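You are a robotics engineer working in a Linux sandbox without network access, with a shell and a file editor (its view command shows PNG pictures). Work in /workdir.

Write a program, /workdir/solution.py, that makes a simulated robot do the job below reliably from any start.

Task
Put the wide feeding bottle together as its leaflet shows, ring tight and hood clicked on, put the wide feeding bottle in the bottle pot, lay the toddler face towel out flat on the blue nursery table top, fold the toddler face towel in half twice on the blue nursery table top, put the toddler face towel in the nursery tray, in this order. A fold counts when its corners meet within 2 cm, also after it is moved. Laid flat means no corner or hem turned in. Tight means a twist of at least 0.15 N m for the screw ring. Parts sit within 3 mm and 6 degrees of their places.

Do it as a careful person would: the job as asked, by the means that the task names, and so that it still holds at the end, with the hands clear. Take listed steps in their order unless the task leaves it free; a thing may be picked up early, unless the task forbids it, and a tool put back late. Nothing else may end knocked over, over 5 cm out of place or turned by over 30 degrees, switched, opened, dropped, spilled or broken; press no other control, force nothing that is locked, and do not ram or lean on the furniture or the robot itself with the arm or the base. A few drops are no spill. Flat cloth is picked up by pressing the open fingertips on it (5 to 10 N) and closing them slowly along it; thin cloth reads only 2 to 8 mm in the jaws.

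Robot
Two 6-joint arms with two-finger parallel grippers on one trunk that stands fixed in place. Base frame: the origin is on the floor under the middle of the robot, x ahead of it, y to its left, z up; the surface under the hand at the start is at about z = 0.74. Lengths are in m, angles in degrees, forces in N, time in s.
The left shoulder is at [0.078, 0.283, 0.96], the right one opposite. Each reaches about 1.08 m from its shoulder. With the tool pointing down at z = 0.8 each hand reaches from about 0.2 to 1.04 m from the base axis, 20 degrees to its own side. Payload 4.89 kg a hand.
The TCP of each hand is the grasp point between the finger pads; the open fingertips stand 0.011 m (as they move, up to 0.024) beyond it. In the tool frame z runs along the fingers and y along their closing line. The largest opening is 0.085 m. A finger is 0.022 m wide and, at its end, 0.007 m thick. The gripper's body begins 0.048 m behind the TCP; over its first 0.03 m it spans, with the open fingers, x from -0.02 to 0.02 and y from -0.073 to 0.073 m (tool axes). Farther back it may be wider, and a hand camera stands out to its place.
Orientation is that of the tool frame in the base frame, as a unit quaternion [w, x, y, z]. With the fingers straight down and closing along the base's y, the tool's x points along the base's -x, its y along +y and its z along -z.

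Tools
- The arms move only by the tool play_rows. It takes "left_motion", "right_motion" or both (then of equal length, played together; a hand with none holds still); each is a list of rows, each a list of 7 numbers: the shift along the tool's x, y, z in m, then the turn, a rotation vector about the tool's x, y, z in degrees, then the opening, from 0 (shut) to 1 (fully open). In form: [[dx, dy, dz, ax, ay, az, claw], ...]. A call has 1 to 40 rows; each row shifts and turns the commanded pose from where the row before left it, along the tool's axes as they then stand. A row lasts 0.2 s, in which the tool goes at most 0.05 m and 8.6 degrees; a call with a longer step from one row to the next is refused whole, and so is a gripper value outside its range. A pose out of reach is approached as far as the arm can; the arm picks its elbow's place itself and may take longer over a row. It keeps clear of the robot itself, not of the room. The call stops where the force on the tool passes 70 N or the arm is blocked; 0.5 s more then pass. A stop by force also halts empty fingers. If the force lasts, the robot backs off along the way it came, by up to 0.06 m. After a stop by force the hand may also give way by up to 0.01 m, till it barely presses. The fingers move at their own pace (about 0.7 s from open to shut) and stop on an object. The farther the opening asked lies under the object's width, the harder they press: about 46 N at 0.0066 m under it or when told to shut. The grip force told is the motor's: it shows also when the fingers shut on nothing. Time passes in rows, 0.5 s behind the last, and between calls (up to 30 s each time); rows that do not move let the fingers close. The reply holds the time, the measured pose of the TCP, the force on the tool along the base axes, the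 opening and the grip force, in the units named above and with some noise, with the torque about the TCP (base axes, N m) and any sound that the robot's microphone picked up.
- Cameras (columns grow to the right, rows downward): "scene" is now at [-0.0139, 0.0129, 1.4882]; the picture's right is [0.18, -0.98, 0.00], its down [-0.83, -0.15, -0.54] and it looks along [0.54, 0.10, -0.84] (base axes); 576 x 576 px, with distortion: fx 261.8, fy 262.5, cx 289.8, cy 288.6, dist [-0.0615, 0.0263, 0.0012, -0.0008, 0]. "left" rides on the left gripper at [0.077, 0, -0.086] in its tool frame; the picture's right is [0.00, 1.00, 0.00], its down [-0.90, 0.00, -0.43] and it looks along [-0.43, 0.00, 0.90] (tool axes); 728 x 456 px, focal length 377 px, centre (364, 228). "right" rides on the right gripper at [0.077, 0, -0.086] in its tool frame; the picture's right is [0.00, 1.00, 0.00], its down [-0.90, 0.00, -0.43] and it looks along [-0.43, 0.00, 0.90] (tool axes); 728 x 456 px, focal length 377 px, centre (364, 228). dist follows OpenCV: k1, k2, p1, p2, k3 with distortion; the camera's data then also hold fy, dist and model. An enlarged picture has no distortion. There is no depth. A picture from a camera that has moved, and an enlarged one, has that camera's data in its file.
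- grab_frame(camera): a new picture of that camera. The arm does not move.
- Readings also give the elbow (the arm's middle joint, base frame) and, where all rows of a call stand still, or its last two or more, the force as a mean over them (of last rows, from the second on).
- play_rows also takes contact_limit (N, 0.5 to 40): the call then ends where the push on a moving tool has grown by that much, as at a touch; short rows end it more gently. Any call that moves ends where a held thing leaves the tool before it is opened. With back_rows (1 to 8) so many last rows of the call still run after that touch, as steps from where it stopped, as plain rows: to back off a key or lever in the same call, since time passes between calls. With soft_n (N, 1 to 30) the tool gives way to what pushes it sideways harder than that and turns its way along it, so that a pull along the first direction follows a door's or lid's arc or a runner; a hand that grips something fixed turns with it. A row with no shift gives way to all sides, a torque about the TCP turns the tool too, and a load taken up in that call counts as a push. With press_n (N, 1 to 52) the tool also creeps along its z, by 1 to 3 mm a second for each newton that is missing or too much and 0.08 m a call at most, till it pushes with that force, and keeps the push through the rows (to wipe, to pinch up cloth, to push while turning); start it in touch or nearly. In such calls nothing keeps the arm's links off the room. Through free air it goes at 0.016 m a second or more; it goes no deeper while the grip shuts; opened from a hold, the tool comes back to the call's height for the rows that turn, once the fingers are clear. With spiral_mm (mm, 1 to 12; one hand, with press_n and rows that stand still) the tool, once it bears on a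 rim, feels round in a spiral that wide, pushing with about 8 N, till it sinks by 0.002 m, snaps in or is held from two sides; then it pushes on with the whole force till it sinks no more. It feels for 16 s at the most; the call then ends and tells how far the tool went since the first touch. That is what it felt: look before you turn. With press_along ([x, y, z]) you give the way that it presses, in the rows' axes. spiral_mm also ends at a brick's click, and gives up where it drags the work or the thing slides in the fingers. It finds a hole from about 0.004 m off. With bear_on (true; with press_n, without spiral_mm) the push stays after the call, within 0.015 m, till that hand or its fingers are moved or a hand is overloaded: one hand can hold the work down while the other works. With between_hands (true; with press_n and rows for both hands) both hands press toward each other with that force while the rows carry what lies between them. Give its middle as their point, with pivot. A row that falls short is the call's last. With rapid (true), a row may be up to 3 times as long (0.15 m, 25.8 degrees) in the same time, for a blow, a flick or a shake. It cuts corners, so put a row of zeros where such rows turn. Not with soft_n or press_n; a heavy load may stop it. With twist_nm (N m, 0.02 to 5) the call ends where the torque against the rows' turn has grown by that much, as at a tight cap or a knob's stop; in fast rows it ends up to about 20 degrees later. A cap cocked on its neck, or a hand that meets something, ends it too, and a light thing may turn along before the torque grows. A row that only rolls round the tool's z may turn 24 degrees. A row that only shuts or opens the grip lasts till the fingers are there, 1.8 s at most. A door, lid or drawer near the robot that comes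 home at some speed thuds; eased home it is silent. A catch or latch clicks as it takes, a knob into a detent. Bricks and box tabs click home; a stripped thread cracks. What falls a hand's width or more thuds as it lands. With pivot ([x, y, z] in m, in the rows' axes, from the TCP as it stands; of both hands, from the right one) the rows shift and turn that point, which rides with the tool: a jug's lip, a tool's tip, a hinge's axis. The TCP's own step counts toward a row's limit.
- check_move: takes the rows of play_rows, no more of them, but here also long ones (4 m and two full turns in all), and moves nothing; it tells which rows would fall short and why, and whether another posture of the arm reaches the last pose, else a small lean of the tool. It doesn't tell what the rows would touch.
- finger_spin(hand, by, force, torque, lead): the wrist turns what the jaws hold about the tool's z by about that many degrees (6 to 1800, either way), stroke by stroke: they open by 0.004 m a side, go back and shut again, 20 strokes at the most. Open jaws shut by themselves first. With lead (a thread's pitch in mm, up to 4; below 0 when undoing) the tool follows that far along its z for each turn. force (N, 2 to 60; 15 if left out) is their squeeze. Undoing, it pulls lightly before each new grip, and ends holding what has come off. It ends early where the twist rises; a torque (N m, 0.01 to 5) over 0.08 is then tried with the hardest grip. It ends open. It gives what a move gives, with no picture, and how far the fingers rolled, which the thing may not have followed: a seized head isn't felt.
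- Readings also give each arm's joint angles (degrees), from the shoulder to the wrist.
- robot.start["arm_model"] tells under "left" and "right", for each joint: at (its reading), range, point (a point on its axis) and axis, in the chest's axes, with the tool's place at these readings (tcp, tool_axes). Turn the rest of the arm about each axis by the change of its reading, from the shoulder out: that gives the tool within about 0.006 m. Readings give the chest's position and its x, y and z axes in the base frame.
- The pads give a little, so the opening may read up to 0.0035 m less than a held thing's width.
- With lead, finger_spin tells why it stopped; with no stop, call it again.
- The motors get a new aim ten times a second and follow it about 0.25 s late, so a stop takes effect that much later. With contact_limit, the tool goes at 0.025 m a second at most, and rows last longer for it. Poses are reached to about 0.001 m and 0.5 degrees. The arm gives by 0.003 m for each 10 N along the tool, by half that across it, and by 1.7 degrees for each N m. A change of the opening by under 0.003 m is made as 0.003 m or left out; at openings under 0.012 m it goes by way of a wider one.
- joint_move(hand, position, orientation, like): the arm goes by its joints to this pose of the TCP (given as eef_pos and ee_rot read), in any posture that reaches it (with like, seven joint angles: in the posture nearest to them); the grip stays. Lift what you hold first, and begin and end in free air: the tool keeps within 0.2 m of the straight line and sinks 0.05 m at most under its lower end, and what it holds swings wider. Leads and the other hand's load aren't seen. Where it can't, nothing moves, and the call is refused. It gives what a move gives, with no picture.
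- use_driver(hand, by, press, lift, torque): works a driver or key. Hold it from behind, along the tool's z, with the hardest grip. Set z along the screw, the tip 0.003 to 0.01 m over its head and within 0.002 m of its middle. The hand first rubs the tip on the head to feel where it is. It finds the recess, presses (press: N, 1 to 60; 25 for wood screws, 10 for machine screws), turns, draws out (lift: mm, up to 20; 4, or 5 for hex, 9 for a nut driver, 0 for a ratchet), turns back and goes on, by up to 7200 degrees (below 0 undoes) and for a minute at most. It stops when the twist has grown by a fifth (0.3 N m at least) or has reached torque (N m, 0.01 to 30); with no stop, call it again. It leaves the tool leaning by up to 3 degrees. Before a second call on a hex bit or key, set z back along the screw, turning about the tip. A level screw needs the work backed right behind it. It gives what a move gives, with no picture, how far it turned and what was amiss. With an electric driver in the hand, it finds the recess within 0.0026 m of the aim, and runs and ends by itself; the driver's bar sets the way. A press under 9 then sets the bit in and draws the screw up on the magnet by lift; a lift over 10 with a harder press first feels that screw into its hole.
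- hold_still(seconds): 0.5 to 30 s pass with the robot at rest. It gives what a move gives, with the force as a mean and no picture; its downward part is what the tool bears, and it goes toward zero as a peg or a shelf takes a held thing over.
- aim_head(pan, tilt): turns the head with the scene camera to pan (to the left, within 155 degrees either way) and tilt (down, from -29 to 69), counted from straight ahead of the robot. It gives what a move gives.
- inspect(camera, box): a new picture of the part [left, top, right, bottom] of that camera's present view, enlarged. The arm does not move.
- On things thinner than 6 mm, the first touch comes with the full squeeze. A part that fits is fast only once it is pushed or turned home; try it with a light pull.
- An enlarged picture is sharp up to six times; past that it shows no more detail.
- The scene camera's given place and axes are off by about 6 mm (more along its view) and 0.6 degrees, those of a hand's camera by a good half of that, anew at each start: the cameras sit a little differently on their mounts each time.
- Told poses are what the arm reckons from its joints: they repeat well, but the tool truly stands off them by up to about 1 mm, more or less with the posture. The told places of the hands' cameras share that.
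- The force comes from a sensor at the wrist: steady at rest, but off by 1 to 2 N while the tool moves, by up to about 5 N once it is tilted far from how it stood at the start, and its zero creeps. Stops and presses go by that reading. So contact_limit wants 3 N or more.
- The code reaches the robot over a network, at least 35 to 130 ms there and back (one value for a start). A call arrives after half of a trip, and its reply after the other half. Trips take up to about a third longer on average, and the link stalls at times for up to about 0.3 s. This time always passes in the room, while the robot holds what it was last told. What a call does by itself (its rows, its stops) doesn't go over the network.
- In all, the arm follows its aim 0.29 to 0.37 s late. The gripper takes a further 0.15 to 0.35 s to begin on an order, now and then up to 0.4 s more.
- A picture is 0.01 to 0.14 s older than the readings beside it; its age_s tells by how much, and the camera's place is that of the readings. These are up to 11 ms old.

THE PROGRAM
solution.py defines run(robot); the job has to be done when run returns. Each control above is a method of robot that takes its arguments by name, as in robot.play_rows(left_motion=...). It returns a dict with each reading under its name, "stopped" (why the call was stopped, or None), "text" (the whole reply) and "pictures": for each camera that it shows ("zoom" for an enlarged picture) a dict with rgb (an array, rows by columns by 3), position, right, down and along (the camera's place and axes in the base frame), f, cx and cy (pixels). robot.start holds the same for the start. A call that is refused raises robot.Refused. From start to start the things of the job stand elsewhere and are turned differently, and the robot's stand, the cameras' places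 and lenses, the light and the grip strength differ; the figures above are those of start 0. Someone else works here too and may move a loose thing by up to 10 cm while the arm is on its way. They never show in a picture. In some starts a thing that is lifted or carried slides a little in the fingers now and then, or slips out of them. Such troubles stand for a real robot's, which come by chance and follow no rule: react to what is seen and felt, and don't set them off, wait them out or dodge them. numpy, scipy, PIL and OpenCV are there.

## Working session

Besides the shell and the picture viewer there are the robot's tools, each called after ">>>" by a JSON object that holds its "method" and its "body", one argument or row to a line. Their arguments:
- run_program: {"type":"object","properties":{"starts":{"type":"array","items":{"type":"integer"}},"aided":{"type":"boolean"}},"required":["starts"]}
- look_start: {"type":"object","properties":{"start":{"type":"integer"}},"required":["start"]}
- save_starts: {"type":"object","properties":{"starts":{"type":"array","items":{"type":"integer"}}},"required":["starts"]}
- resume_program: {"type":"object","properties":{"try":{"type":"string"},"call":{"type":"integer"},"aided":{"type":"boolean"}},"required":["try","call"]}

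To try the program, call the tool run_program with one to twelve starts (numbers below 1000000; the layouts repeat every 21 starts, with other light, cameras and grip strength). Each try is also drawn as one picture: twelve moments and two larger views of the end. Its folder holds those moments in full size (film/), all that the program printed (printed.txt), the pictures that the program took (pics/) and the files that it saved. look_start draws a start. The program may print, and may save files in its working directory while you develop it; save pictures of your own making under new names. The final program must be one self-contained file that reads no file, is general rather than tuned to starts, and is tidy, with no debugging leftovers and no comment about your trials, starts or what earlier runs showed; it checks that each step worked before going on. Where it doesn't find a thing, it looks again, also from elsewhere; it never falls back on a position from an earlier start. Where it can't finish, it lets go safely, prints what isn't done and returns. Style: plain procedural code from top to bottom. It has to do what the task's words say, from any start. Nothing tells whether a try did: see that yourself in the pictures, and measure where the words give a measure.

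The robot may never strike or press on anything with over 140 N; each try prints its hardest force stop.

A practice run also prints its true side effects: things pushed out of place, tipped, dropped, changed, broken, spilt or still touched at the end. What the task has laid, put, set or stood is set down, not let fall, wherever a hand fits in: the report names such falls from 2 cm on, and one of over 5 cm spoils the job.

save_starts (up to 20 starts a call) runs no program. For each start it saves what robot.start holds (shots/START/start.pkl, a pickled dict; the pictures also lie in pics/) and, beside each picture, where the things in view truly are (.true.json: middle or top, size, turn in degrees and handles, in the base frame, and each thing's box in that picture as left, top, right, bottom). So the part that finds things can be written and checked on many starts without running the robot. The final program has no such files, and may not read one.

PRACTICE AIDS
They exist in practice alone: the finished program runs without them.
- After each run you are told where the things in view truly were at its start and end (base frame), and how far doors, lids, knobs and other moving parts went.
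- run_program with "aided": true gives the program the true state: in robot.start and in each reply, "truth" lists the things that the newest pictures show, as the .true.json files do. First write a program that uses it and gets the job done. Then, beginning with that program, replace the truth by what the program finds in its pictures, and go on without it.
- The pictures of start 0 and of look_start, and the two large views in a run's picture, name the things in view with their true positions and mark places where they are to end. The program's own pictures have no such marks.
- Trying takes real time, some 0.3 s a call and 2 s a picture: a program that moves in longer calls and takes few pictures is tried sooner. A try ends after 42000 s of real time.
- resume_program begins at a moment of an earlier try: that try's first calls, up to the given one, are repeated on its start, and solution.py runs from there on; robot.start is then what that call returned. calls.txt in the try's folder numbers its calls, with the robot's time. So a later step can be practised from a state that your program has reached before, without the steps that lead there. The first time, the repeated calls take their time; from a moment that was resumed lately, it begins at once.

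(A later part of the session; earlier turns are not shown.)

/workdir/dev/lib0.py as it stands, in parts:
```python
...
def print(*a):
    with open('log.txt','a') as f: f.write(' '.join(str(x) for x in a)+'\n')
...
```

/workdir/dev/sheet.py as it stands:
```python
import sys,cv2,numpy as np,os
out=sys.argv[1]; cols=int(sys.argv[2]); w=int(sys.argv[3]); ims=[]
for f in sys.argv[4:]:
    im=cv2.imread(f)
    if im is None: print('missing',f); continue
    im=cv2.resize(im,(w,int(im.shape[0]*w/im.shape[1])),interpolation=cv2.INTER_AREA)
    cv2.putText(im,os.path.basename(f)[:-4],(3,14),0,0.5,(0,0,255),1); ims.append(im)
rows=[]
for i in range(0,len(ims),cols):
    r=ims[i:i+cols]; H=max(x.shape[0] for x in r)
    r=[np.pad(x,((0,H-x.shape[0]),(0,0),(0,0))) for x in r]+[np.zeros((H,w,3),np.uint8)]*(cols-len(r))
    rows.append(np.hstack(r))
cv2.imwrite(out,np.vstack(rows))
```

```bash
cd /workdir; cat > dev/lg.sh <<'E'
#!/bin/bash
sed -E 's/ T=\[[^]]*, ([-0-9.]+)\]//; s/right p=/R/; s/left p=/L/; s/ w[0-9]+\]/]/; s/\[\]//; s/stopped in row ([0-9]+) \((right|left) hand\): the force on the tool changed by as much as was asked/touch\1/; s/stopped in row [0-9]+ \((right|left) hand\): //; s/ \[[-0-9., ]+\] +$//; s/F=\[[^]]*, ([-0-9.]+)\]/Fz\1/; s/yaw=[-0-9.]+ //; s/, /,/g; s/\b0\././g; s/\.[0-9]\]/]/; s/ +/ /g' "$@" | cut -c1-${W:-160}
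E
for s in 0 3; do echo == $s; dev/lg.sh runs/008_start$s/log.txt | grep -A1 -B1 'TRUE sleeve_\(held\|up\|up3\|over\|down\)\|TRUE teat_\(held\|up\|over\) ' | grep -v '^--' | head -24; done;  dev/lg.sh runs/008_start0/log.txt | sed -n '/ring_over/,$p' | grep -v exact | head -75
```

```text
== 0
[35] second R[.6591,.0982,.7628] Fz2.3 op=.0524 gf=1.7
TRUE sleeve_held [('sleeve',[.659,.099,.756],0,129.0)]
[37] R[.6591,.0982,.7747] Fz0.1 op=.0524 gf=1.5
TRUE sleeve_up [('sleeve',[.658,.099,.757],0,129.0)]
[40] R[.6591,.0982,.7746] Fz0.1 op=.0528 gf=1.4
TRUE sleeve_up2 [('sleeve',[.658,.099,.756],0,129.0)]
[42] R[.659,.098,.773] Fz2.0 op=.0528 gf=1.8 
TRUE sleeve_up3 [('sleeve',[.659,.099,.756],0,129.0)]
[46] R[.3496,.2909,.8832] Fz0.2 op=.052 gf=.1
[47] exact R[.351,.2916,.8831] Fz0.3 op=.052 gf=.0 
TRUE sleeve_over [('bottle',[.35,.292,.792],0,82.0)]
[51] R[.3512,.292,.8099] Fz0.8 op=.052 gf=.0 
TRUE sleeve_down [('bottle',[.35,.292,.792],0,82.0)]
[54] R[.3502,.2916,.9119] Fz-.5 op=.07 gf=.1 
[100] second R[.4777,.2002,.7657] Fz2.7 op=.0316 gf=.4 [.9,-.11,2.34] ['stops so far: 1,the hardest at 70 N']
TRUE teat_held [('sleeve',[.469,.188,.758],5,70.0),('r vent',[.468,.259,.75],0,-76.0),('r teat',[.474,.201,.76],0,114.0)]
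[102] R[.4776,.2001,.777] Fz0.8 op=.0316 gf=.0 [.25,.38,.46] ['stops so far: 1,the hardest at 70 N']
TRUE teat_up [('sleeve',[.47,.188,.758],3,70.0),('r vent',[.468,.259,.75],0,-76.0),('r teat',[.473,.201,.76],0,114.0)]
[105] R[.3499,.2907,.8868] Fz0.6 op=.0316 gf=.1 [.22,.57,.64] ['stops so far: 1,the hardest at 70 N']
[108] exact R[.3501,.2906,.8871] Fz0.5 op=.0316 gf=.1 ['stops so far: 1,the hardest at 70 N']
TRUE teat_over [('bottle',[.349,.291,.792],0,82.0)]
[111] R[.3499,.2907,.8677] Fz2.8 op=.0316 gf=.0 ['stops so far: 1,the hardest at 70 N']
== 3
[33] second R[.3811,.0153,.7664] Fz1.1 op=.0488 gf=1.3
TRUE sleeve_held [('sleeve',[.381,.015,.756],0,-170.0)]
[35] R[.381,.0153,.7782] Fz-.2 op=.0484 gf=.4
TRUE sleeve_up [('sleeve',[.381,.015,.756],0,-170.0)]
[38] R[.381,.0154,.7783] Fz-.5 op=.0488 gf=.6
TRUE sleeve_up2 [('sleeve',[.381,.015,.756],0,-170.0)]
[40] R[.381,.0151,.7763] Fz1.8 op=.0484 gf=1.2 
TRUE sleeve_up3 [('sleeve',[.381,.015,.756],0,-169.0)]
[43] R[.3512,.2928,.8859] Fz-.4 op=.048 gf=.0
[46] exact R[.3513,.2917,.886] Fz0.2 op=.048 gf=.1 
TRUE sleeve_over [('sleeve',[.369,.272,.756],0,-165.0)]
[50] R[.3522,.2928,.8205] Fz0.8 op=.048 gf=.1 STOP ['touch16']
TRUE sleeve_down [('sleeve',[.369,.272,.756],0,-165.0)]
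[51] grip R[.352,.2921,.8207] Fz0.3 op=.054 gf=.1
[53] R[.3521,.2923,.8202] Fz-.1 op=.054 gf=.1 STOP ['touch3']
TRUE sleeve_down2 [('sleeve',[.369,.272,.756],0,-165.0)]
[55] R[.3516,.2924,.91] Fz-.2 op=.07 gf=.0 
[102] second R[.6381,-.0333,.775] Fz0.1 op=.0168 gf=33.8
TRUE teat_held [('r teat',[.638,-.033,.76],0,-139.0)]
[104] R[.6377,-.0332,.7866] Fz-1.0 op=.0168 gf=33.7
TRUE teat_up [('r teat',[.638,-.033,.772],0,-139.0)]
[108] R[.3513,.2928,.8999] Fz-.6 op=.0168 gf=33.5
[110] exact R[.3514,.2927,.8998] Fz-.6 op=.0168 gf=33.5 
TRUE teat_over [('sleeve',[.369,.272,.756],0,-165.0),('r vent',[.364,.27,.75],0,136.0),('r teat',[.351,.293,.885],0,-100.0)]
TRUE ring_over [('bottle',[.35,.29,.792],0,82.0),('w ring',[.35,.291,.909],0,-19.0)]
[150] R[.3507,.2906,.8822] Fz0.8 op=.0504 gf=45.2 [.63,.6,.56] ['stops so far: 1,the hardest at 70 N']
[154] free R[.3507,.2907,.8823] Fz0.8 op=.0504 gf=44.8 [.48,1.01,.88] ['stops so far: 1,the hardest at 70 N']
[157] offset (0,0) R[.3508,.2908,.862] Fz1.3 op=.0504 gf=45.0 STOP ['stops so far: 1,the hardest at 70 N','touch14']
[159] pressed R[.3511,.2909,.8619] Fz8.3 op=.0504 gf=44.9 [.58,-.6,6.42] ['stops so far: 1,the hardest at 70 N']
TORQUE [-.12,.28,.02]
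TRUE ring_down0 [('bottle',[.351,.291,.793],0,83.0),('w ring',[.35,.291,.851],0,-19.0)]
[161] R[.3507,.2908,.8818] Fz-.7 op=.0504 gf=44.9 [.27,.19,-.79] ['stops so far: 1,the hardest at 70 N']
TORQUE [-.05,.02,-.02]
[162] free R[.3508,.2908,.8818] Fz-.9 op=.0504 gf=45.3 [.31,.22,-.89] ['stops so far: 1,the hardest at 70 N']
[165] offset (.5,0) R[.3509,.2907,.862] Fz1.2 op=.0504 gf=45.0 STOP ['stops so far: 1,the hardest at 70 N','touch13']
[167] pressed R[.3509,.2908,.862] Fz8.5 op=.0504 gf=44.9 [1.25,.22,5.86] ['stops so far: 1,the hardest at 70 N']
TORQUE [-.24,.19,.03]
TRUE ring_down1 [('bottle',[.351,.292,.793],0,83.0),('w ring',[.35,.292,.851],0,-19.0)]
[169] R[.3507,.2909,.8813] Fz-.2 op=.0504 gf=44.7 [.65,.53,-.37] ['stops so far: 1,the hardest at 70 N']
TORQUE [-.06,.13,-.01]
[173] free R[.3505,.2921,.8809] Fz-.2 op=.0504 gf=45.2 [.69,.71,-.3] ['stops so far: 1,the hardest at 70 N']
[176] offset (0,1.0) R[.3496,.2919,.8617] Fz1.5 op=.0504 gf=45.2 STOP ['stops so far: 1,the hardest at 70 N','touch13']
[177] pressed R[.35,.292,.8616] Fz8.5 op=.0504 gf=45.2 [.12,-.79,6.03] ['stops so far: 1,the hardest at 70 N']
TORQUE [-.15,.13,.03]
TRUE ring_down2 [('bottle',[.349,.293,.793],0,83.0),('w ring',[.349,.293,.851],0,-19.0)]
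[180] R[.3498,.2922,.8823] Fz-1.2 op=.0504 gf=45.3 [.31,.45,-1.01] ['stops so far: 1,the hardest at 70 N']
TORQUE [-.06,.05,-.01]
[183] free R[.3504,.2903,.8817] Fz-.5 op=.0504 gf=45.0 [.74,.41,-.5] ['stops so far: 1,the hardest at 70 N']
[187] offset (0,0) R[.3503,.2903,.8618] Fz1.9 op=.0504 gf=45.0 STOP ['stops so far: 1,the hardest at 70 N','touch13']
[188] pressed R[.3504,.2903,.8617] Fz7.1 op=.0504 gf=44.7 [.19,-.61,5.87] ['stops so far: 1,the hardest at 70 N']
TORQUE [-.1,.12,.01]
TRUE ring_down3 [('bottle',[.35,.291,.793],0,83.0),('w ring',[.35,.291,.851],0,-19.0)]
[191] roll 200 {'press_n': 8} R[.3509,.291,.8603] Fz7.8 op=.0504 gf=45.1 ['stops so far: 1,the hardest at 70 N']
TRUE ring_turned [('bottle',[.35,.291,.792],0,80.0),('w ring',[.35,.291,.849],0,141.0)]
[193] R[.3505,.2907,.8722] Fz-.9 op=.0504 gf=45.0 ['stops so far: 1,the hardest at 70 N']
TRUE lifted [('bottle',[.35,.291,.804],0,80.0),('w ring',[.35,.291,.861],0,141.0)]
[198] L[.5306,.0157,.9917] Fz3.1 op=.0852 gf=.1 ['stops so far: 1,the hardest at 70 N']
[198] R[.5487,-.0511,1.0378] Fz-.3 op=.0504 gf=45.2 ['stops so far: 1,the hardest at 70 N']
[200] L[.5487,-.0502,.9795] Fz3.6 op=.0852 gf=.0 ['stops so far: 1,the hardest at 70 N']
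[203] grip L[.5486,-.0501,.9794] Fz3.4 op=.0504 gf=45.3 [-.76,.85,3.5] ['stops so far: 1,the hardest at 70 N']
[203] R[.5485,-.0507,1.0379] Fz-.3 op=.0504 gf=45.0 [-.07,.31,-.49] ['stops so far: 1,the hardest at 70 N']
[204] grip R[.5485,-.0507,1.0379] Fz0.2 op=.0624 gf=.1 [-.13,.36,-.12] ['stops so far: 1,the hardest at 70 N']
[207] roll -230.0 {} R[.5486,-.0507,1.0378] Fz0.5 op=.0624 gf=.1 ['stops so far: 1,the hardest at 70 N']
[209] grip R[.5486,-.0508,1.0378] Fz0.4 op=.0496 gf=44.9 [.76,.21,.7] ['stops so far: 1,the hardest at 70 N']
[214] roll 240 {'twist_nm': .25} R[.5489,-.0512,1.0359] Fz-.1 op=.0496 gf=45.5 ['stops so far: 1,the hardest at 70 N']
[214] L[.5486,-.0501,.9794] Fz3.1 op=.0504 gf=45.6 ['stops so far: 1,the hardest at 70 N']
[216] grip R[.5489,-.0511,1.0359] Fz-.1 op=.0624 gf=.0 [.95,.5,-.2] ['stops so far: 1,the hardest at 70 N']
[219] roll -240.20380667069355 {} R[.549,-.0511,1.0359] Fz1.0 op=.0624 gf=.0 ['stops so far: 1,the hardest at 70 N']
[221] grip R[.5489,-.0512,1.036] Fz1.3 op=.0496 gf=45.5 [.56,.69,1.13] ['stops so far: 1,the hardest at 70 N']
[226] roll 240 {'twist_nm': .25} R[.5486,-.0508,1.0342] Fz-.2 op=.0496 gf=45.8 ['stops so far: 1,the hardest at 70 N']
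[226] L[.5486,-.0502,.9794] Fz3.0 op=.0504 gf=45.3 ['stops so far: 1,the hardest at 70 N']
[227] grip R[.5487,-.0508,1.0342] Fz0.0 op=.0624 gf=.1 [.94,.68,.04] ['stops so far: 1,the hardest at 70 N']
[230] roll -239.9504931552341 {} R[.5488,-.0508,1.0341] Fz0.5 op=.0624 gf=.1 ['stops so far: 1,the hardest at 70 N']
[232] grip R[.5487,-.0509,1.0342] Fz0.9 op=.0496 gf=45.4 [.29,.32,.39] ['stops so far: 1,the hardest at 70 N']
[234] roll 240 {'twist_nm': .25} R[.5482,-.0505,1.034] Fz0.0 op=.0492 gf=42.9 STOP ['stops so far: 1,the hardest at 70 N','the torque grew by the amount asked; 
[234] L[.5481,-.0511,.9792] Fz2.9 op=.0504 gf=45.5 STOP ['stops so far: 1,the hardest at 70 N','the torque grew by the amount asked; the commanded pose is now t
TRUE tight [('bottle',[.548,-.05,.97],0,75.0),('w ring',[.548,-.05,1.022],0,-21.0)]
[239] L[.4524,.5507,1.0784] Fz0.1 op=.0852 gf=.0 ['stops so far: 1,the hardest at 70 N']
[243] R[.342,.2861,.866] Fz1.2 op=.0492 gf=43.2 ['stops so far: 1,the hardest at 70 N']
[245] R[.3448,.2874,.8566] Fz0.1 op=.0492 gf=43.2 STOP ['stops so far: 1,the hardest at 70 N','touch6']
[248] R[.3449,.2877,.93] Fz-.2 op=.07 gf=.0 ['stops so far: 1,the hardest at 70 N']
TRUE stood [('bottle',[.344,.287,.792],0,-7.0),('w ring',[.344,.287,.845],0,-102.0)]
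[252] R[.4308,-.0265,.8393] Fz1.1 op=.07 gf=.0 ['stops so far: 1,the hardest at 70 N']
TRUE hood_above [('t hood',[.421,-.03,.766],0,76.0)]
[255] R[.4223,-.0277,.7803] Fz0.7 op=.07 gf=.1 [.54,.84,.19] ['stops so far: 1,the hardest at 70 N']
[257] grip R[.4223,-.0277,.7804] Fz0.7 op=.05 gf=17.4 [.21,.84,.43] ['stops so far: 1,the hardest at 70 N']
[261] second R[.4221,-.0277,.7805] Fz0.6 op=.05 gf=45.3 [.61,.78,.57] ['stops so far: 1,the hardest at 70 N']
TRUE hood_held [('t hood',[.422,-.027,.766],0,76.0)]
[265] R[.338,.2862,.9458] Fz0.2 op=.05 gf=45.5 [.23,.57,.46] ['stops so far: 1,the hardest at 70 N']
TRUE hood_over [('bottle',[.344,.287,.792],0,-7.0),('w ring',[.344,.287,.845],0,-102.0),('t hood',[.345,.288,.931],0,116.0)]
[273] R[.3447,.2871,.8875] Fz1.8 op=.05 gf=45.9 STOP ['stops so far: 1,the hardest at 70 N','touch23']
TRUE hood_down [('bottle',[.344,.287,.793],0,-7.0),('w ring',[.344,.287,.845],0,-102.0),('t hood',[.344,.288,.873],0,116.0)]
[274] pressed R[.3447,.2877,.8859] Fz37.2 op=.05 gf=45.3 [-2.42,-4.63,24.86] ['heard: snap','stops so far: 1,the hardest at 70 N']
[276] R[.345,.2878,.9141] Fz-.8 op=.05 gf=45.4 ['stops so far: 1,the hardest at 70 N']
[277] R[.345,.2878,.914] Fz-.7 op=.05 gf=46.1 [.16,.52,-.66] ['stops so far: 1,the hardest at 70 N']
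TRUE hood_lifted [('bottle',[.344,.288,.821],0,-7.0),('w ring',[.344,.288,.873],0,-102.0),('t hood',[.345,.288,],0,116.0)]
[281] R[.3775,-.1375,.9753] Fz0.2 op=.05 gf=44.7 ['stops so far: 1,the hardest at 70 N']
TRUE pot_over [('bottle',[.378,-.137,.882],0,-7.0),('w ring',[.378,-.137,.934],0,-102.0),('t hood',[.378,-.137,.961],0,116.0),('le pot',[.368,-.138,.77],0,-108.
[286] R[.3687,-.1382,.8904] Fz1.4 op=.05 gf=45.7 STOP ['stops so far: 1,the hardest at 70 N','touch19']
```

```bash
cd /workdir; python3 dev/sheet.py /tmp/a.png 4 480 runs/008_start{6,0,3}/{sleeve_held,sleeve_up2,sleeve_up3,sleeve_over}.png
```

```text
(no output)
```

View /tmp/a.png

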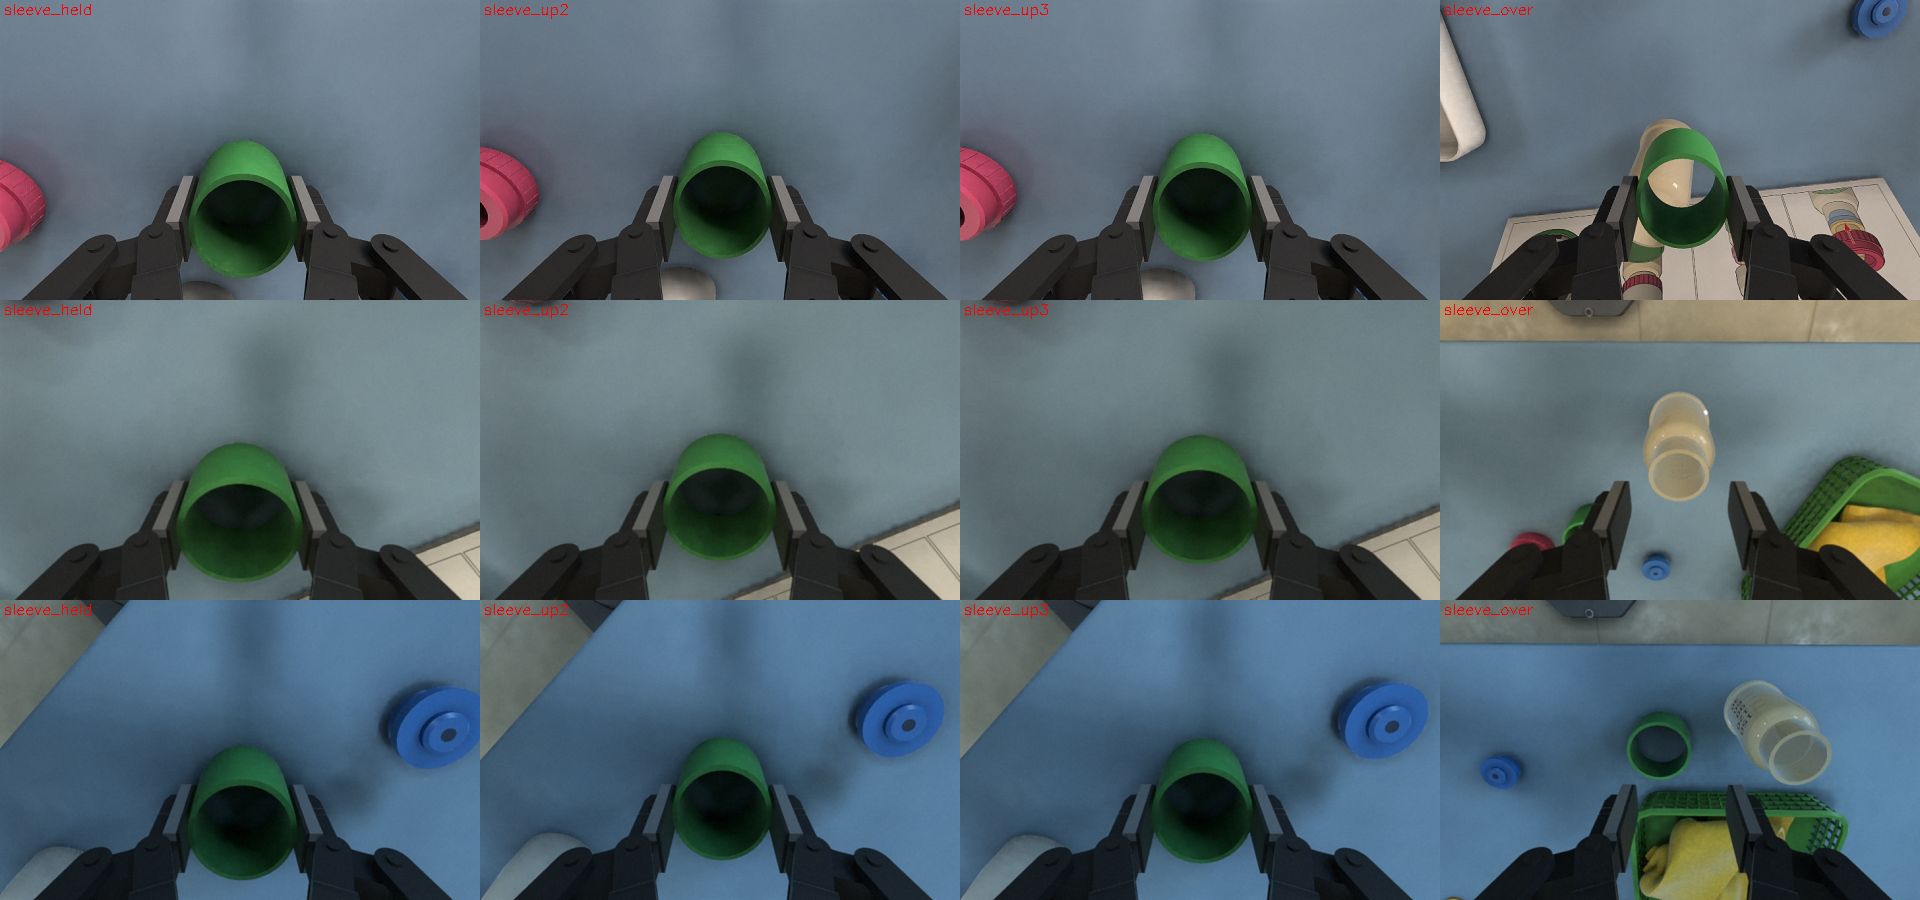

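```bash
cd /workdir; sed -i "s/s\/ +\/ \/g'/s\/ +\/ \/g; s\/ ?\\\\[[-0-9., ]+\\\\] \\\\['stops so far[^]]*\\\\]\/\/; s\/'stops so far[^']*',?\/\/'/" dev/lg.sh; for r in 004_start0 005_start0 006_start0; do echo == $r; f=runs/$r/log.txt; [ -f $f ] || f=runs/$r/printed.txt; W=130 dev/lg.sh $f | grep -B3 -A0 -i 'TRUE.*sleeve_' | grep -v '^--'| head -22; done
```

```text
== 004_start0
== 005_start0
== 006_start0sed: -e expression #1, char 401: unterminated 's' command
dev/lg.sh: line 2: s/stops so far[^]*,?//: No such file or directory
sed: -e expression #1, char 401: unterminated 's' command
dev/lg.sh: line 2: s/stops so far[^]*,?//: No such file or directory
sed: -e expression #1, char 401: unterminated 's' command
dev/lg.sh: line 2: s/stops so far[^]*,?//: No such file or directory
```

```bash
cd /workdir; for s in 2 12 13 16 17 18 19 20 10; do echo == $s $(grep '^M ' runs/008_start$s/log.txt | sed 's/.*b,w//') $(tail -1 runs/008_start$s/log.txt); python3 - $s <<'E'
import sys,re
o=[]
for l in open(f'runs/008_start{sys.argv[1]}/log.txt'):
    if 'pinched' in l: o.append(('L' if 'left p' in l else 'R')+re.search(r'w=(\S+)',l)[1][2:]+':'+str(round(float(re.search(r'op=(\S+)',l)[1])*1000,1)))
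    elif l.startswith('TOWEL'): o.append('| '+l.split()[1]+'='+l.split()[-2])
    elif l.startswith('width'): o.append('W%.3f'%float(l.split()[1]))
    elif l.startswith('GAPS'): o.append(l.strip())
    elif 'left the tool' in l and 'STOP' in l: o.append('LEFTTOOL')
print(' '.join(o))
E
done
```

```text
== 2 0.025 0.06 wall 20:14:53
L06:9.7 | look0=0.27 L06:7.6 R06:6.0 W0.216 | look1=0.84 L06:7.1 R06:4.8 W0.222 | look2=0.9 L06:7.1 R06:10.8 W0.224 | look3=0.9 L06:6.9 R06:10.3 W0.217 | look4=0.91 L06:4.8 R06:10.3 W0.222 | look5=0.92 L06:7.6 R06:6.9 W0.227 | look6=0.95 L06:6.4 R06:7.6 | folded1=0.46 GAPS [[0.071, -0.004], [0.032, 0.003]] along [-1.    0.08] L06:12.9 | folded2=0.26 GAPS [[0.005, -0.016], [0.0, 0.0], [0.026, -0.006], [0.071, -0.049]] along [-0.03 -1.  ] R075:13.6 | in_tray=0.24 GAPS [[-0.012, 0.013, 0.032], [0.0, 0.0, 0.0], [0.014, 0.003, 0.007], [0.031, -0.033, -0.001]]
== 12 0.035 0.06 wall 19:50:49
| look0=0.26 L06:7.9 | look1=0.45 L06:6.8 | look2=0.48 R06:7.2 | look3=0.46 R06:7.2 | look4=0.43 R06:11.5 | look5=0.28 L06:7.9 | look6=0.28
== 13 0.015 0.07 wall 20:28:26
L06:8.5 | look0=0.28 L07:8.5 R07:4.3 W0.280 | look1=0.71 L07:6.5 R07:6.8 W0.270 | look2=0.68 L07:7.9 R07:5.9 W0.177 | look3=0.91 L07:7.2 R07:4.0 W0.229 | look4=0.84 L07:4.9 R07:8.8 W0.224 | look5=0.9 L07:4.3 R07:7.2 W0.218 | look6=0.9 L07:4.3 R07:5.9 | folded1=0.48 GAPS [[-0.023, -0.018], [0.008, -0.034]] along [ 0.02 -1.  ] R07:9.5 L07:0.0 R078:9.5 L078:0.0 | folded2=0.41 GAPS [[0.0, 0.0], [0.015, -0.031], [0.162, 0.048], [0.192, 0.056]] along [-1.  -0.1] R075:0.0 | in_tray=0.41 GAPS [[0.0, 0.0, 0.0], [0.015, -0.031, 0.0], [0.162, 0.048, 0.048], [0.192, 0.056, 0.0]]
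== 16 0.03 0.075 wall 19:55:00
| look0=0.26 R075:4.5 | look1=0.38 R075:8.4 | look2=0.33 L075:6.7 | look3=0.33 L075:5.6 | look4=0.53 L075:4.8 | look5=0.4 L075:9.2 R075:8.4 W0.222 | look6=0.35
== 17 0.025 0.06 wall 20:07:53
L06:6.8 | look0=0.28 L06:8.0 R06:7.2 W0.202 | look1=0.82 L06:4.7 R06:6.5 W0.226 | look2=0.94 L06:8.0 R06:8.7 W0.226 | look3=0.97 L06:6.8 R06:7.2 W0.233 | look4=0.83 L06:4.4 R06:4.0 W0.226 | look5=0.89 L06:6.1 R06:4.7 W0.225 | look6=0.85
== 18 0.035 0.06 wall 19:51:03
LEFTTOOL | look0=0.27 L06:14.9 | look1=0.35 L06:4.1 | look2=0.45 R06:11.3 | look3=0.4 L06:9.1 | look4=0.4 R06:10.8 | look5=0.36 L06:6.7 | look6=0.36
== 19 0.015 0.07 wall 19:59:15
L06:8.1 | look0=0.25 L07:26.0 R07:26.0 | look1=0.27 L075:9.9 R075:4.3 W0.203 | look2=0.77 L07:8.1 R07:7.7 W0.226 | look3=0.87 L07:4.0 R07:8.1 W0.225 | look4=0.99 L07:8.7 R07:4.0 | folded1=0.52 GAPS [[-0.016, -0.01], [0.002, -0.004]] along [-1.   -0.03] L07:8.4 | folded2=0.29 GAPS [[-0.012, -0.024], [0.002, -0.005], [0.0, 0.0], [-0.006, -0.017]] along [ 0.01 -1.  ] R075:11.5 | in_tray=0.27 GAPS [[-0.009, -0.016, 0.001], [0.012, -0.009, 0.005], [0.0, 0.0, 0.0], [-0.003, -0.008, 0.019]]
== 20 0.03 0.075 wall 19:47:53
| look0=0.44 L075:4.5 | look1=0.47 R075:9.3 | look2=0.3 L075:9.9 | look3=0.4 R075:8.0 | look4=0.46 R075:5.8 | look5=0.43 R075:10.9 | look6=0.53
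== 10 0.025 0.06 wall 20:06:13
L06:8.6 | look0=0.29 R06:7.9 | look1=0.47 L06:7.9 R06:6.1 W0.224 | look2=0.74 L06:7.6 R06:7.2 W0.223 | look3=0.93 L06:7.9 R06:9.7 W0.222 | look4=0.97 L06:6.8 R06:8.3 W0.225 | look5=0.97 L06:7.6 R06:7.9 W0.227 | look6=0.88
```

```bash
cd /workdir; cat > dev/lg.py <<'E'
import sys,re,os
W=int(os.environ.get('W',160))
for f in sys.argv[1:] or ['/dev/stdin']:
  for l in open(f):
    l=l.rstrip()
    for a,b in [(r"'stops so far[^']*',? ?",''),(r' T=\[[^]]*\]',''),('right p=','R'),('left p=','L'),(r'\.\d w\d+\]',']'),(r'\[\]',''),(r'stopped in row (\d+) \(\w+ hand\): the force on the tool changed by as much as was asked',r'touch\1'),(r'stopped in row \d+ \(\w+ hand\): ',''),(r'(gf=\S+) \[[-0-9., ]+\]',r'\1'),(r'F=\[[^]]*, ([-0-9.]+)\]',r'Fz \1'),(r'yaw=\S+ ',''),(', ',','),(r'\b0\.','.'),(' +',' ')]: l=re.sub(a,b,l)
    print(l[:W])
E
rm dev/lg.sh; for r in 004_start0 005_start0 006_start0; do echo == $r; f=runs/$r/log.txt; [ -f $f ] || f=runs/$r/printed.txt; W=130 python3 dev/lg.py $f | grep -B3 -A0 -i 'sleeve' | grep -v '^--'| head -16; done; python3 dev/sheet.py /tmp/a.png 6 320 runs/008_start{2,17,10,19,13}/look{1,2,3,4,5,6}.png
```

```text
== 004_start0
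[5.9] R[.6583,.0954,.772] Fz 1.5 op=.0804 gf=.0 stop=None 
[8.8] grip R[.658,.0952,.773] Fz 3.1 op=.0272 gf=44.9 stop=None 
[11.2] R[.5928,-.027,.9087] Fz .6 op=.0272 gf=44.6 stop=None 
TRUE [('wide feeding bottle',[.593,-.027,.792],0,84.0),('grip sleeve',[.593,-.026,.892],0,126.0)]
[12.7] R[.5942,-.0255,.876] Fz 56.2 op=.0276 gf=46.4 stop=None 
[13.5] R[.5939,-.0258,.8717] Fz .2 op=.0268 gf=44.4 stop=touch1; the commanded pose now lies on the row's line,as far along as the
TRUE [('wide feeding bottle',[.593,-.028,.792],0,82.0),('grip sleeve',[.593,-.025,.866],1,125.0)]
[15.6] grip R[.5931,-.0256,.8727] Fz .0 op=.0756 gf=.1 stop=None 
TRUE [('wide feeding bottle',[.593,-.028,.792],0,82.0),('grip sleeve',[.589,-.028,.825],15,126.0)]
[25.5] R[.5922,-.0274,.9099] Fz .9 op=.0352 gf=45.7 stop=None 
[26.5] R[.5937,-.0267,.8752] Fz .8 op=.0352 gf=45.6 stop=None 
[28.2] R[.5937,-.0266,.8681] Fz 1.5 op=.0352 gf=46.0 stop=touch5; the commanded pose now lies on the row's line,as far along as th
TRUE [('wide feeding bottle',[.594,-.028,.793],0,82.0),('grip sleeve',[.59,-.027,.824],15,126.0),('air vent',[.595,-.026,.854],0,-
[30.9] grip R[.5937,-.0265,.8676] Fz 14.6 op=.0352 gf=46.2 stop=None 
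TRUE [('wide feeding bottle',[.594,-.027,.792],0,82.0),('grip sleeve',[.59,-.027,.823],15,126.0),('air vent',[.595,-.026,.853],0,-
[32.7] grip R[.5937,-.0265,.8676] Fz 14.2 op=.0352 gf=46.2 stop=None 
== 005_start0
[4] R[.657,.0966,.7784] Fz .7 op=.0804 gf=.0 
[5] grip R[.6573,.0967,.7784] Fz .4 op=.0576 gf=1.4 
[8] R[.5918,-.0267,.9199] Fz 1.1 op=.0572 gf=.1 
TRUE [('wide feeding bottle',[.593,-.027,.793],0,84.0),('grip sleeve',[.592,-.027,.768],0,127.0)]
[9] R[.5923,-.0268,.8654] Fz 1.2 op=.0572 gf=.0 
[13] R[.5925,-.0271,.8009] Fz .3 op=.066 gf=.2 STOP ["touch16; the commanded pose now lies on the row's line,as far along as "]
TRUE [('wide feeding bottle',[.593,-.026,.792],0,84.0),('grip sleeve',[.592,-.026,.767],0,127.0)]
[16] grip R[.5926,-.0265,.8022] Fz -.1 op=.0756 gf=.1 
TRUE [('wide feeding bottle',[.593,-.025,.792],0,84.0),('grip sleeve',[.592,-.025,.767],0,127.0)]
[25] R[.5925,-.0246,.9199] Fz .9 op=.0356 gf=45.6 
[26] R[.5922,-.0248,.8851] Fz .4 op=.0356 gf=45.6 
[29] R[.5925,-.0249,.8673] Fz 1.0 op=.0356 gf=46.5 STOP ["touch9; the commanded pose now lies on the row's line,as far along as t"
TRUE [('wide feeding bottle',[.593,-.024,.793],0,83.0),('grip sleeve',[.593,-.024,.767],0,126.0),('air vent',[.594,-.024,.845],0,-
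[30] grip R[.5925,-.0249,.8673] Fz .6 op=.0548 gf=.0 
TRUE [('wide feeding bottle',[.593,-.024,.792],0,83.0),('grip sleeve',[.593,-.024,.767],0,126.0),('air vent',[.594,-.024,.843],0,-
[39] R[.5934,-.0243,.92] Fz .6 op=.0236 gf=2.7 
== 006_start0
wall 18:06:16
[60] grip R[.593,-.0238,.8607] Fz .6 op=.0656 gf=.0 
TRUE [('bottle',[.593,-.023,.792],0,83.0),('sleeve',[.593,-.024,.767],0,127.0),('r vent',[.593,-.023,.843],0,-77.0),('r teat',[.59
[62] roll -120 {} R[.5931,-.0238,.8608] Fz .9 op=.0656 gf=.0 
[64] grip R[.593,-.0238,.8609] Fz 1.1 op=.0496 gf=44.9 
[66] grip R[.5935,-.0234,.8607] Fz 20.4 op=.0496 gf=45.5 
TRUE [('bottle',[.593,-.023,.792],0,83.0),('sleeve',[.593,-.024,.767],0,127.0),('r vent',[.594,-.023,.843],0,-77.0),('r teat',[.59
[68] roll 60 {'press_n': 20,'twist_nm': .25} R[.5943,-.0235,.8603] Fz 20.4 op=.0496 gf=45.8 
TRUE [('bottle',[.594,-.023,.792],0,83.0),('sleeve',[.594,-.023,.767],0,126.0),('r vent',[.594,-.023,.843],0,-77.0),('r teat',[.59
[71] roll 60 {'press_n': 20,'twist_nm': .25} R[.5941,-.0235,.8597] Fz 19.6 op=.0496 gf=45.8 
TRUE [('bottle',[.594,-.023,.792],0,82.0),('sleeve',[.594,-.023,.767],0,126.0),('r vent',[.594,-.023,.843],0,-78.0),('r teat',[.59
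[74] roll 60 {'press_n': 20,'twist_nm': .25} R[.5939,-.0237,.859] Fz 19.5 op=.0496 gf=45.0 
TRUE [('bottle',[.594,-.023,.792],0,82.0),('sleeve',[.594,-.023,.767],0,126.0),('r vent',[.594,-.022,.843],0,-78.0),('r teat',[.59
[77] roll 60 {'press_n': 20,'twist_nm': .25} R[.5942,-.0235,.8585] Fz 19.2 op=.0496 gf=45.4 
TRUE [('bottle',[.594,-.022,.792],0,81.0),('sleeve',[.594,-.023,.767],0,125.0),('r vent',[.594,-.023,.845],6,-135.0),('r teat',[.5
[82] roll -240 {} R[.5932,-.0235,.8499] Fz .2 op=.0656 gf=.0 
missing runs/008_start19/look5.png
missing runs/008_start19/look6.png[ WARN:0@0.225] global loadsave.cpp:275 findDecoder imread_('runs/008_start19/look5.png'): can't open/read file: check file path/integrity
[ WARN:0@0.225] global loadsave.cpp:275 findDecoder imread_('runs/008_start19/look6.png'): can't open/read file: check file path/integrity
```

View /tmp/a.png

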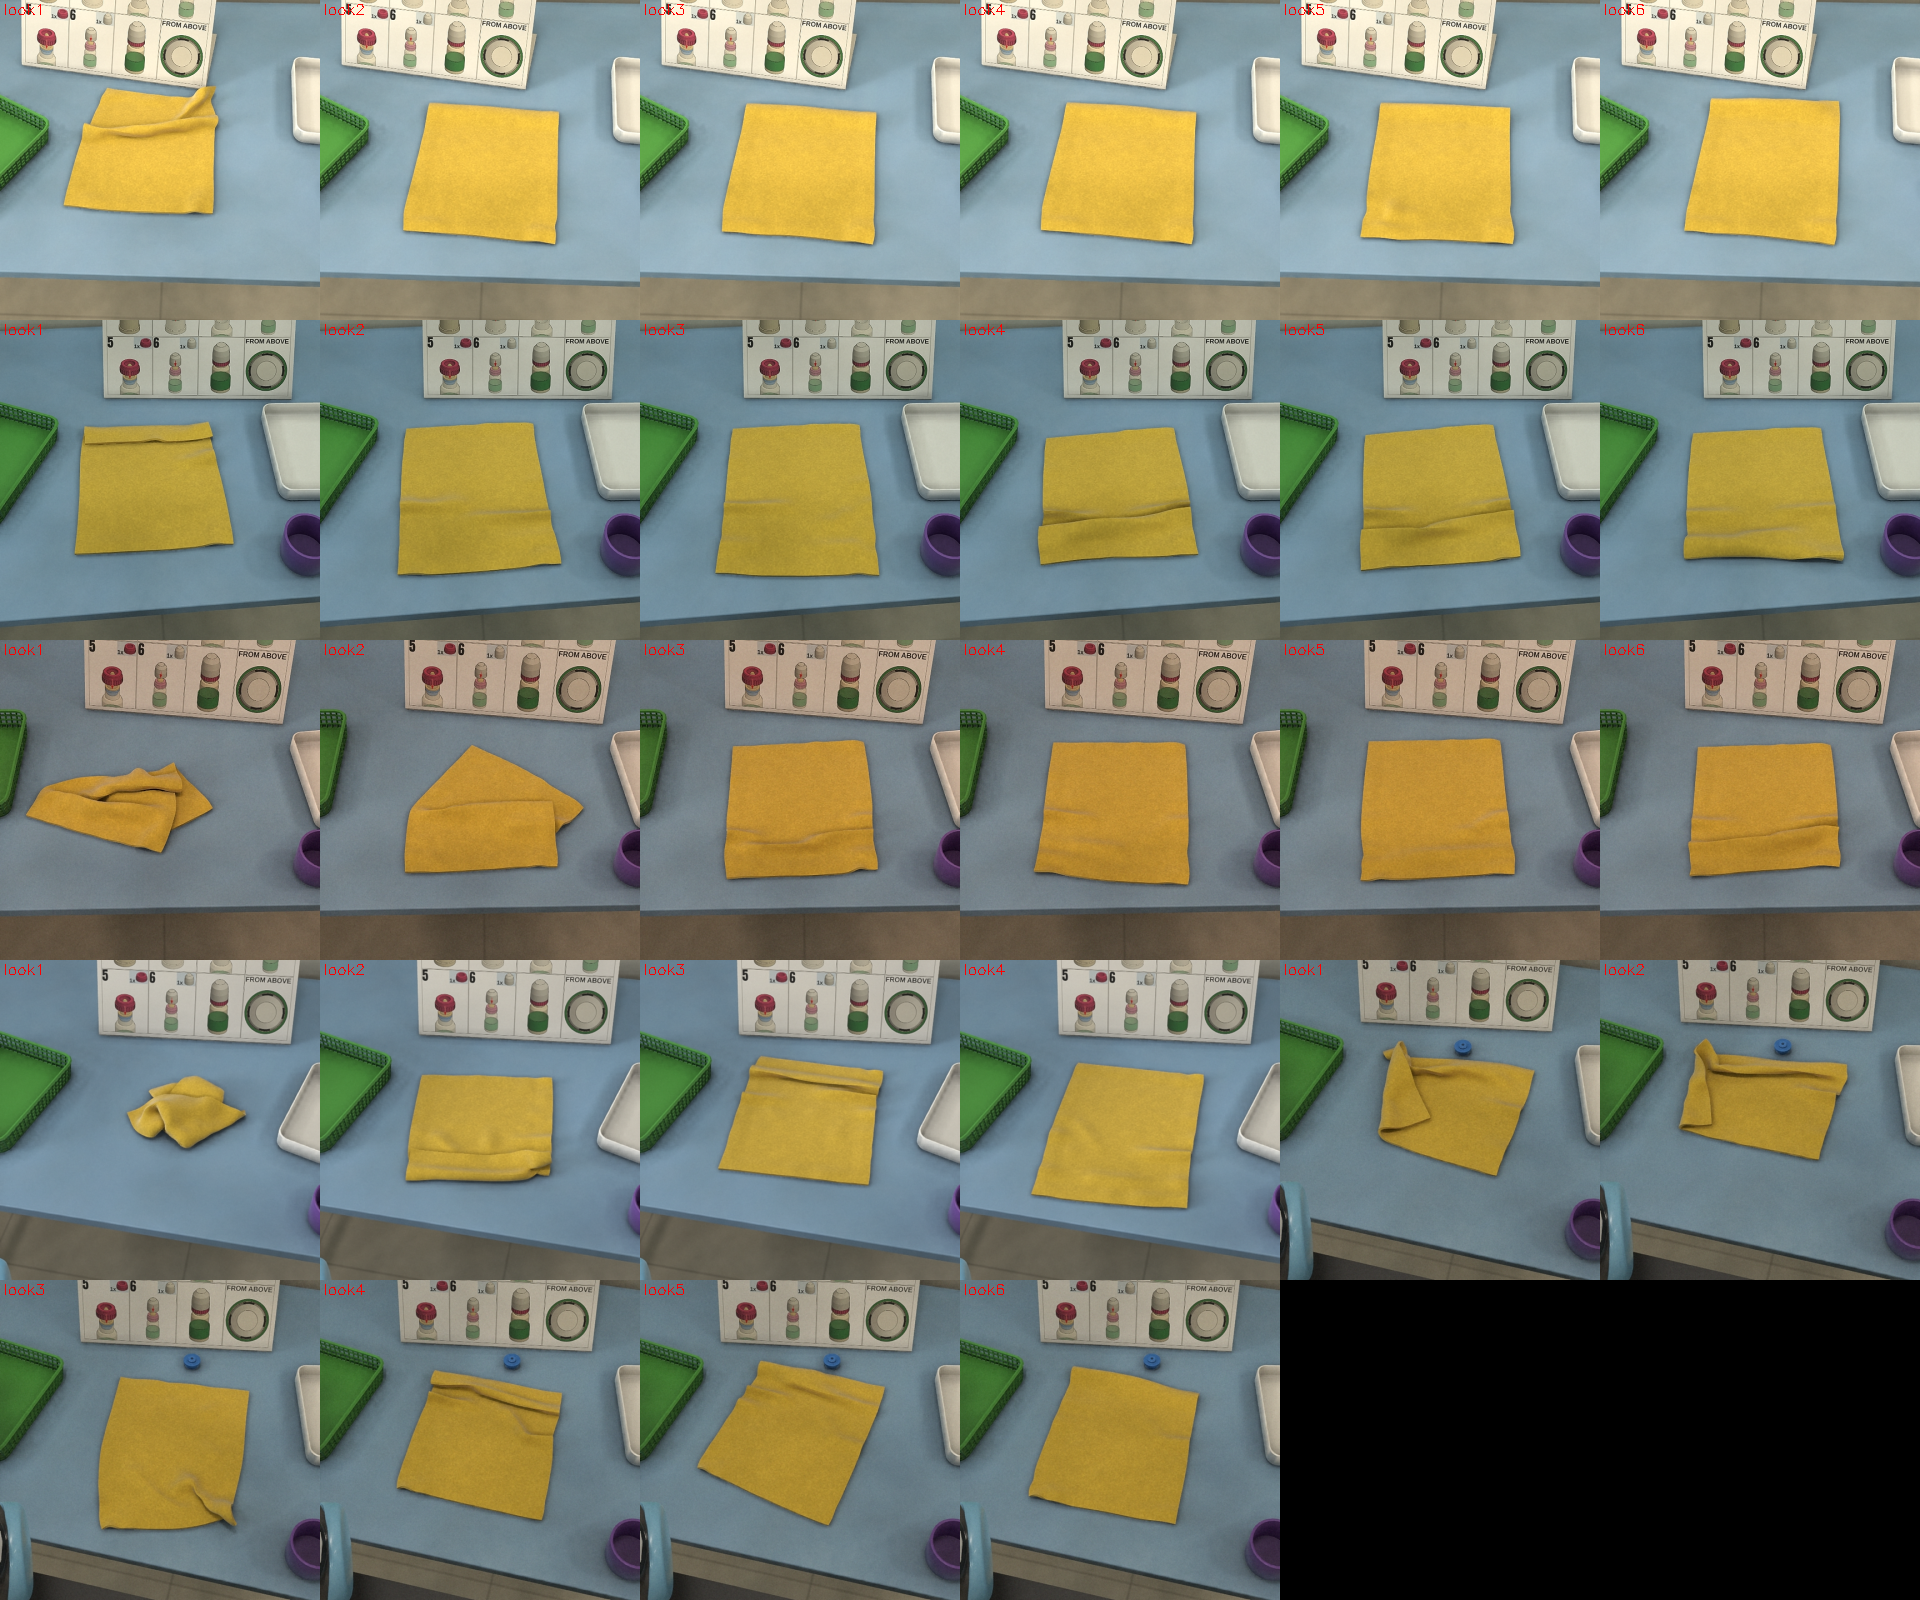

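```bash
cd /workdir; grep -h 'TOWEL look4\|area' runs/008_start19/log.txt | tail -6 | cut -c1-200;  grep -h 'TOWEL look[3-5]' runs/008_start{17,10}/log.txt; grep -h HANG runs/008_start{19,2}/log.txt | head -8; grep -h 'HELD\|strip\|extent\|TOWEL fold\|TOWEL in' runs/008_start19/log.txt;  python3 dev/sheet.py /tmp/a.png 6 320 runs/008_start19/{pair3_hang,foldA_held,folded1,foldB_held,folded2,in_tray}.png runs/008_start2/{pair3_hang,foldA_held,folded1,foldB_held,folded2,in_tray}.png runs/008_start{12,18,20,16}/look{1,2,3,4,5,6}.png
```

```text
area 0.0747 [(2, [0.488, 0.04], 97), (None, [0.732, 0.045], 113), (1, [0.765, 0.048], 98), (1, [0.765, 0.048], 95), (0, [0.771, 0.307], 102), (3, [0.474, 0.307], 90)]
TOWEL look4 [[0.75, 0.308, 0.743], [0.753, 0.045, 0.751], [0.441, 0.036, 0.743], [0.42, 0.302, 0.743]] 0.99 0.759
area 0.0846 [(2, [0.441, 0.036], 98), (1, [0.753, 0.045], 89), (0, [0.75, 0.308], 103), (3, [0.42, 0.302], 92)]
area 0.044 [(1, [0.446, 0.038], 110), (None, [0.622, 0.046], 89), (None, [0.607, 0.307], 90), (3, [0.442, 0.309], 111)]
area 0.0242 [(0, [0.433, 0.042], 103), (None, [0.611, 0.043], 92), (None, [0.619, 0.08], 120), (None, [0.616, 0.174], 103), (None, [0.449, 0.177], 100)]
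area 0.0235 [(None, [0.757, -0.262], 87), (None, [0.784, -0.147], 117), (None, [0.631, -0.082], 109), (1, [0.585, -0.199], 101)]
TOWEL look3 [[0.395, 0.103, 0.743], [0.371, -0.159, 0.743], [0.694, -0.178, 0.743], [0.705, 0.087, 0.743]] 0.97 0.758
TOWEL look4 [[0.409, 0.096, 0.743], [0.407, -0.164, 0.743], [0.687, -0.165, 0.744], [0.679, 0.1, 0.743]] 0.83 0.769
TOWEL look5 [[0.399, 0.095, 0.743], [0.403, -0.167, 0.743], [0.695, -0.165, 0.744], [0.688, 0.102, 0.743]] 0.89 0.769
TOWEL look3 [[0.435, 0.13, 0.745], [0.449, -0.127, 0.743], [0.754, -0.126, 0.743], [0.747, 0.138, 0.743]] 0.93 0.762
TOWEL look4 [[0.448, 0.152, 0.748], [0.419, -0.108, 0.743], [0.746, -0.128, 0.743], [0.759, 0.138, 0.743]] 0.97 0.764
TOWEL look5 [[0.433, 0.14, 0.743], [0.44, -0.121, 0.743], [0.757, -0.119, 0.744], [0.762, 0.148, 0.743]] 0.97 0.757
HANG [[0.672, 0.238, 0.955], [0.675, 0.277, 0.879], [0.617, 0.243, 1.058], [0.636, 0.38, 0.92]] 0.17
HANG [[0.773, 0.315, 0.804], [0.777, 0.092, 0.772], [0.743, 0.041, 1.059], [0.757, 0.299, 1.031]] 0.11
HANG [[0.487, 0.315, 1.046], [0.484, 0.064, 1.075], [0.487, 0.044, 0.744], [0.471, 0.309, 0.743]] 0.08
HANG [[0.751, 0.307, 0.743], [0.761, 0.047, 0.746], [0.745, 0.046, 1.046], [0.746, 0.319, 1.045]] 0.06
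HANG [[0.564, -0.211, 0.828], [0.585, -0.2, 0.833], [0.598, -0.159, 0.807], [0.564, -0.226, 0.852]]
HANG [[0.64, 0.171, 0.937], [0.615, 0.1, 0.902], [0.596, 0.106, 1.027], [0.571, 0.231, 0.915]] 0.17
HANG [[0.485, 0.191, 0.771], [0.474, -0.048, 0.75], [0.432, -0.091, 1.051], [0.434, 0.16, 1.044]] 0.11
HANG [[0.695, 0.169, 1.044], [0.695, -0.1, 1.045], [0.726, -0.108, 0.751], [0.72, 0.158, 0.746]] 0.11
HELD [[0.456, 0.299, 0.751], [0.476, 0.055, 0.779], [0.441, 0.04, 0.744], [0.436, 0.308, 0.743]]
TOWEL folded1 [[0.426, 0.299, 0.755], [0.446, 0.038, 0.748], [0.444, 0.042, 0.743], [0.442, 0.309, 0.743]] 0.52 0.759
strip 0.178054948780553
HELD [[0.437, 0.07, 0.791], [0.447, 0.06, 0.748], [0.444, 0.065, 0.743], [0.46, 0.111, 0.784]]
TOWEL folded2 [[0.433, 0.042, 0.743], [0.447, 0.061, 0.748], [0.445, 0.066, 0.743], [0.439, 0.049, 0.761]] 0.29 0.774
extent 0.11465999917382717
TOWEL in_tray [[0.564, -0.206, 0.748], [0.585, -0.199, 0.752], [0.573, -0.19, 0.747], [0.57, -0.198, 0.766]] 0.27 0.78
```

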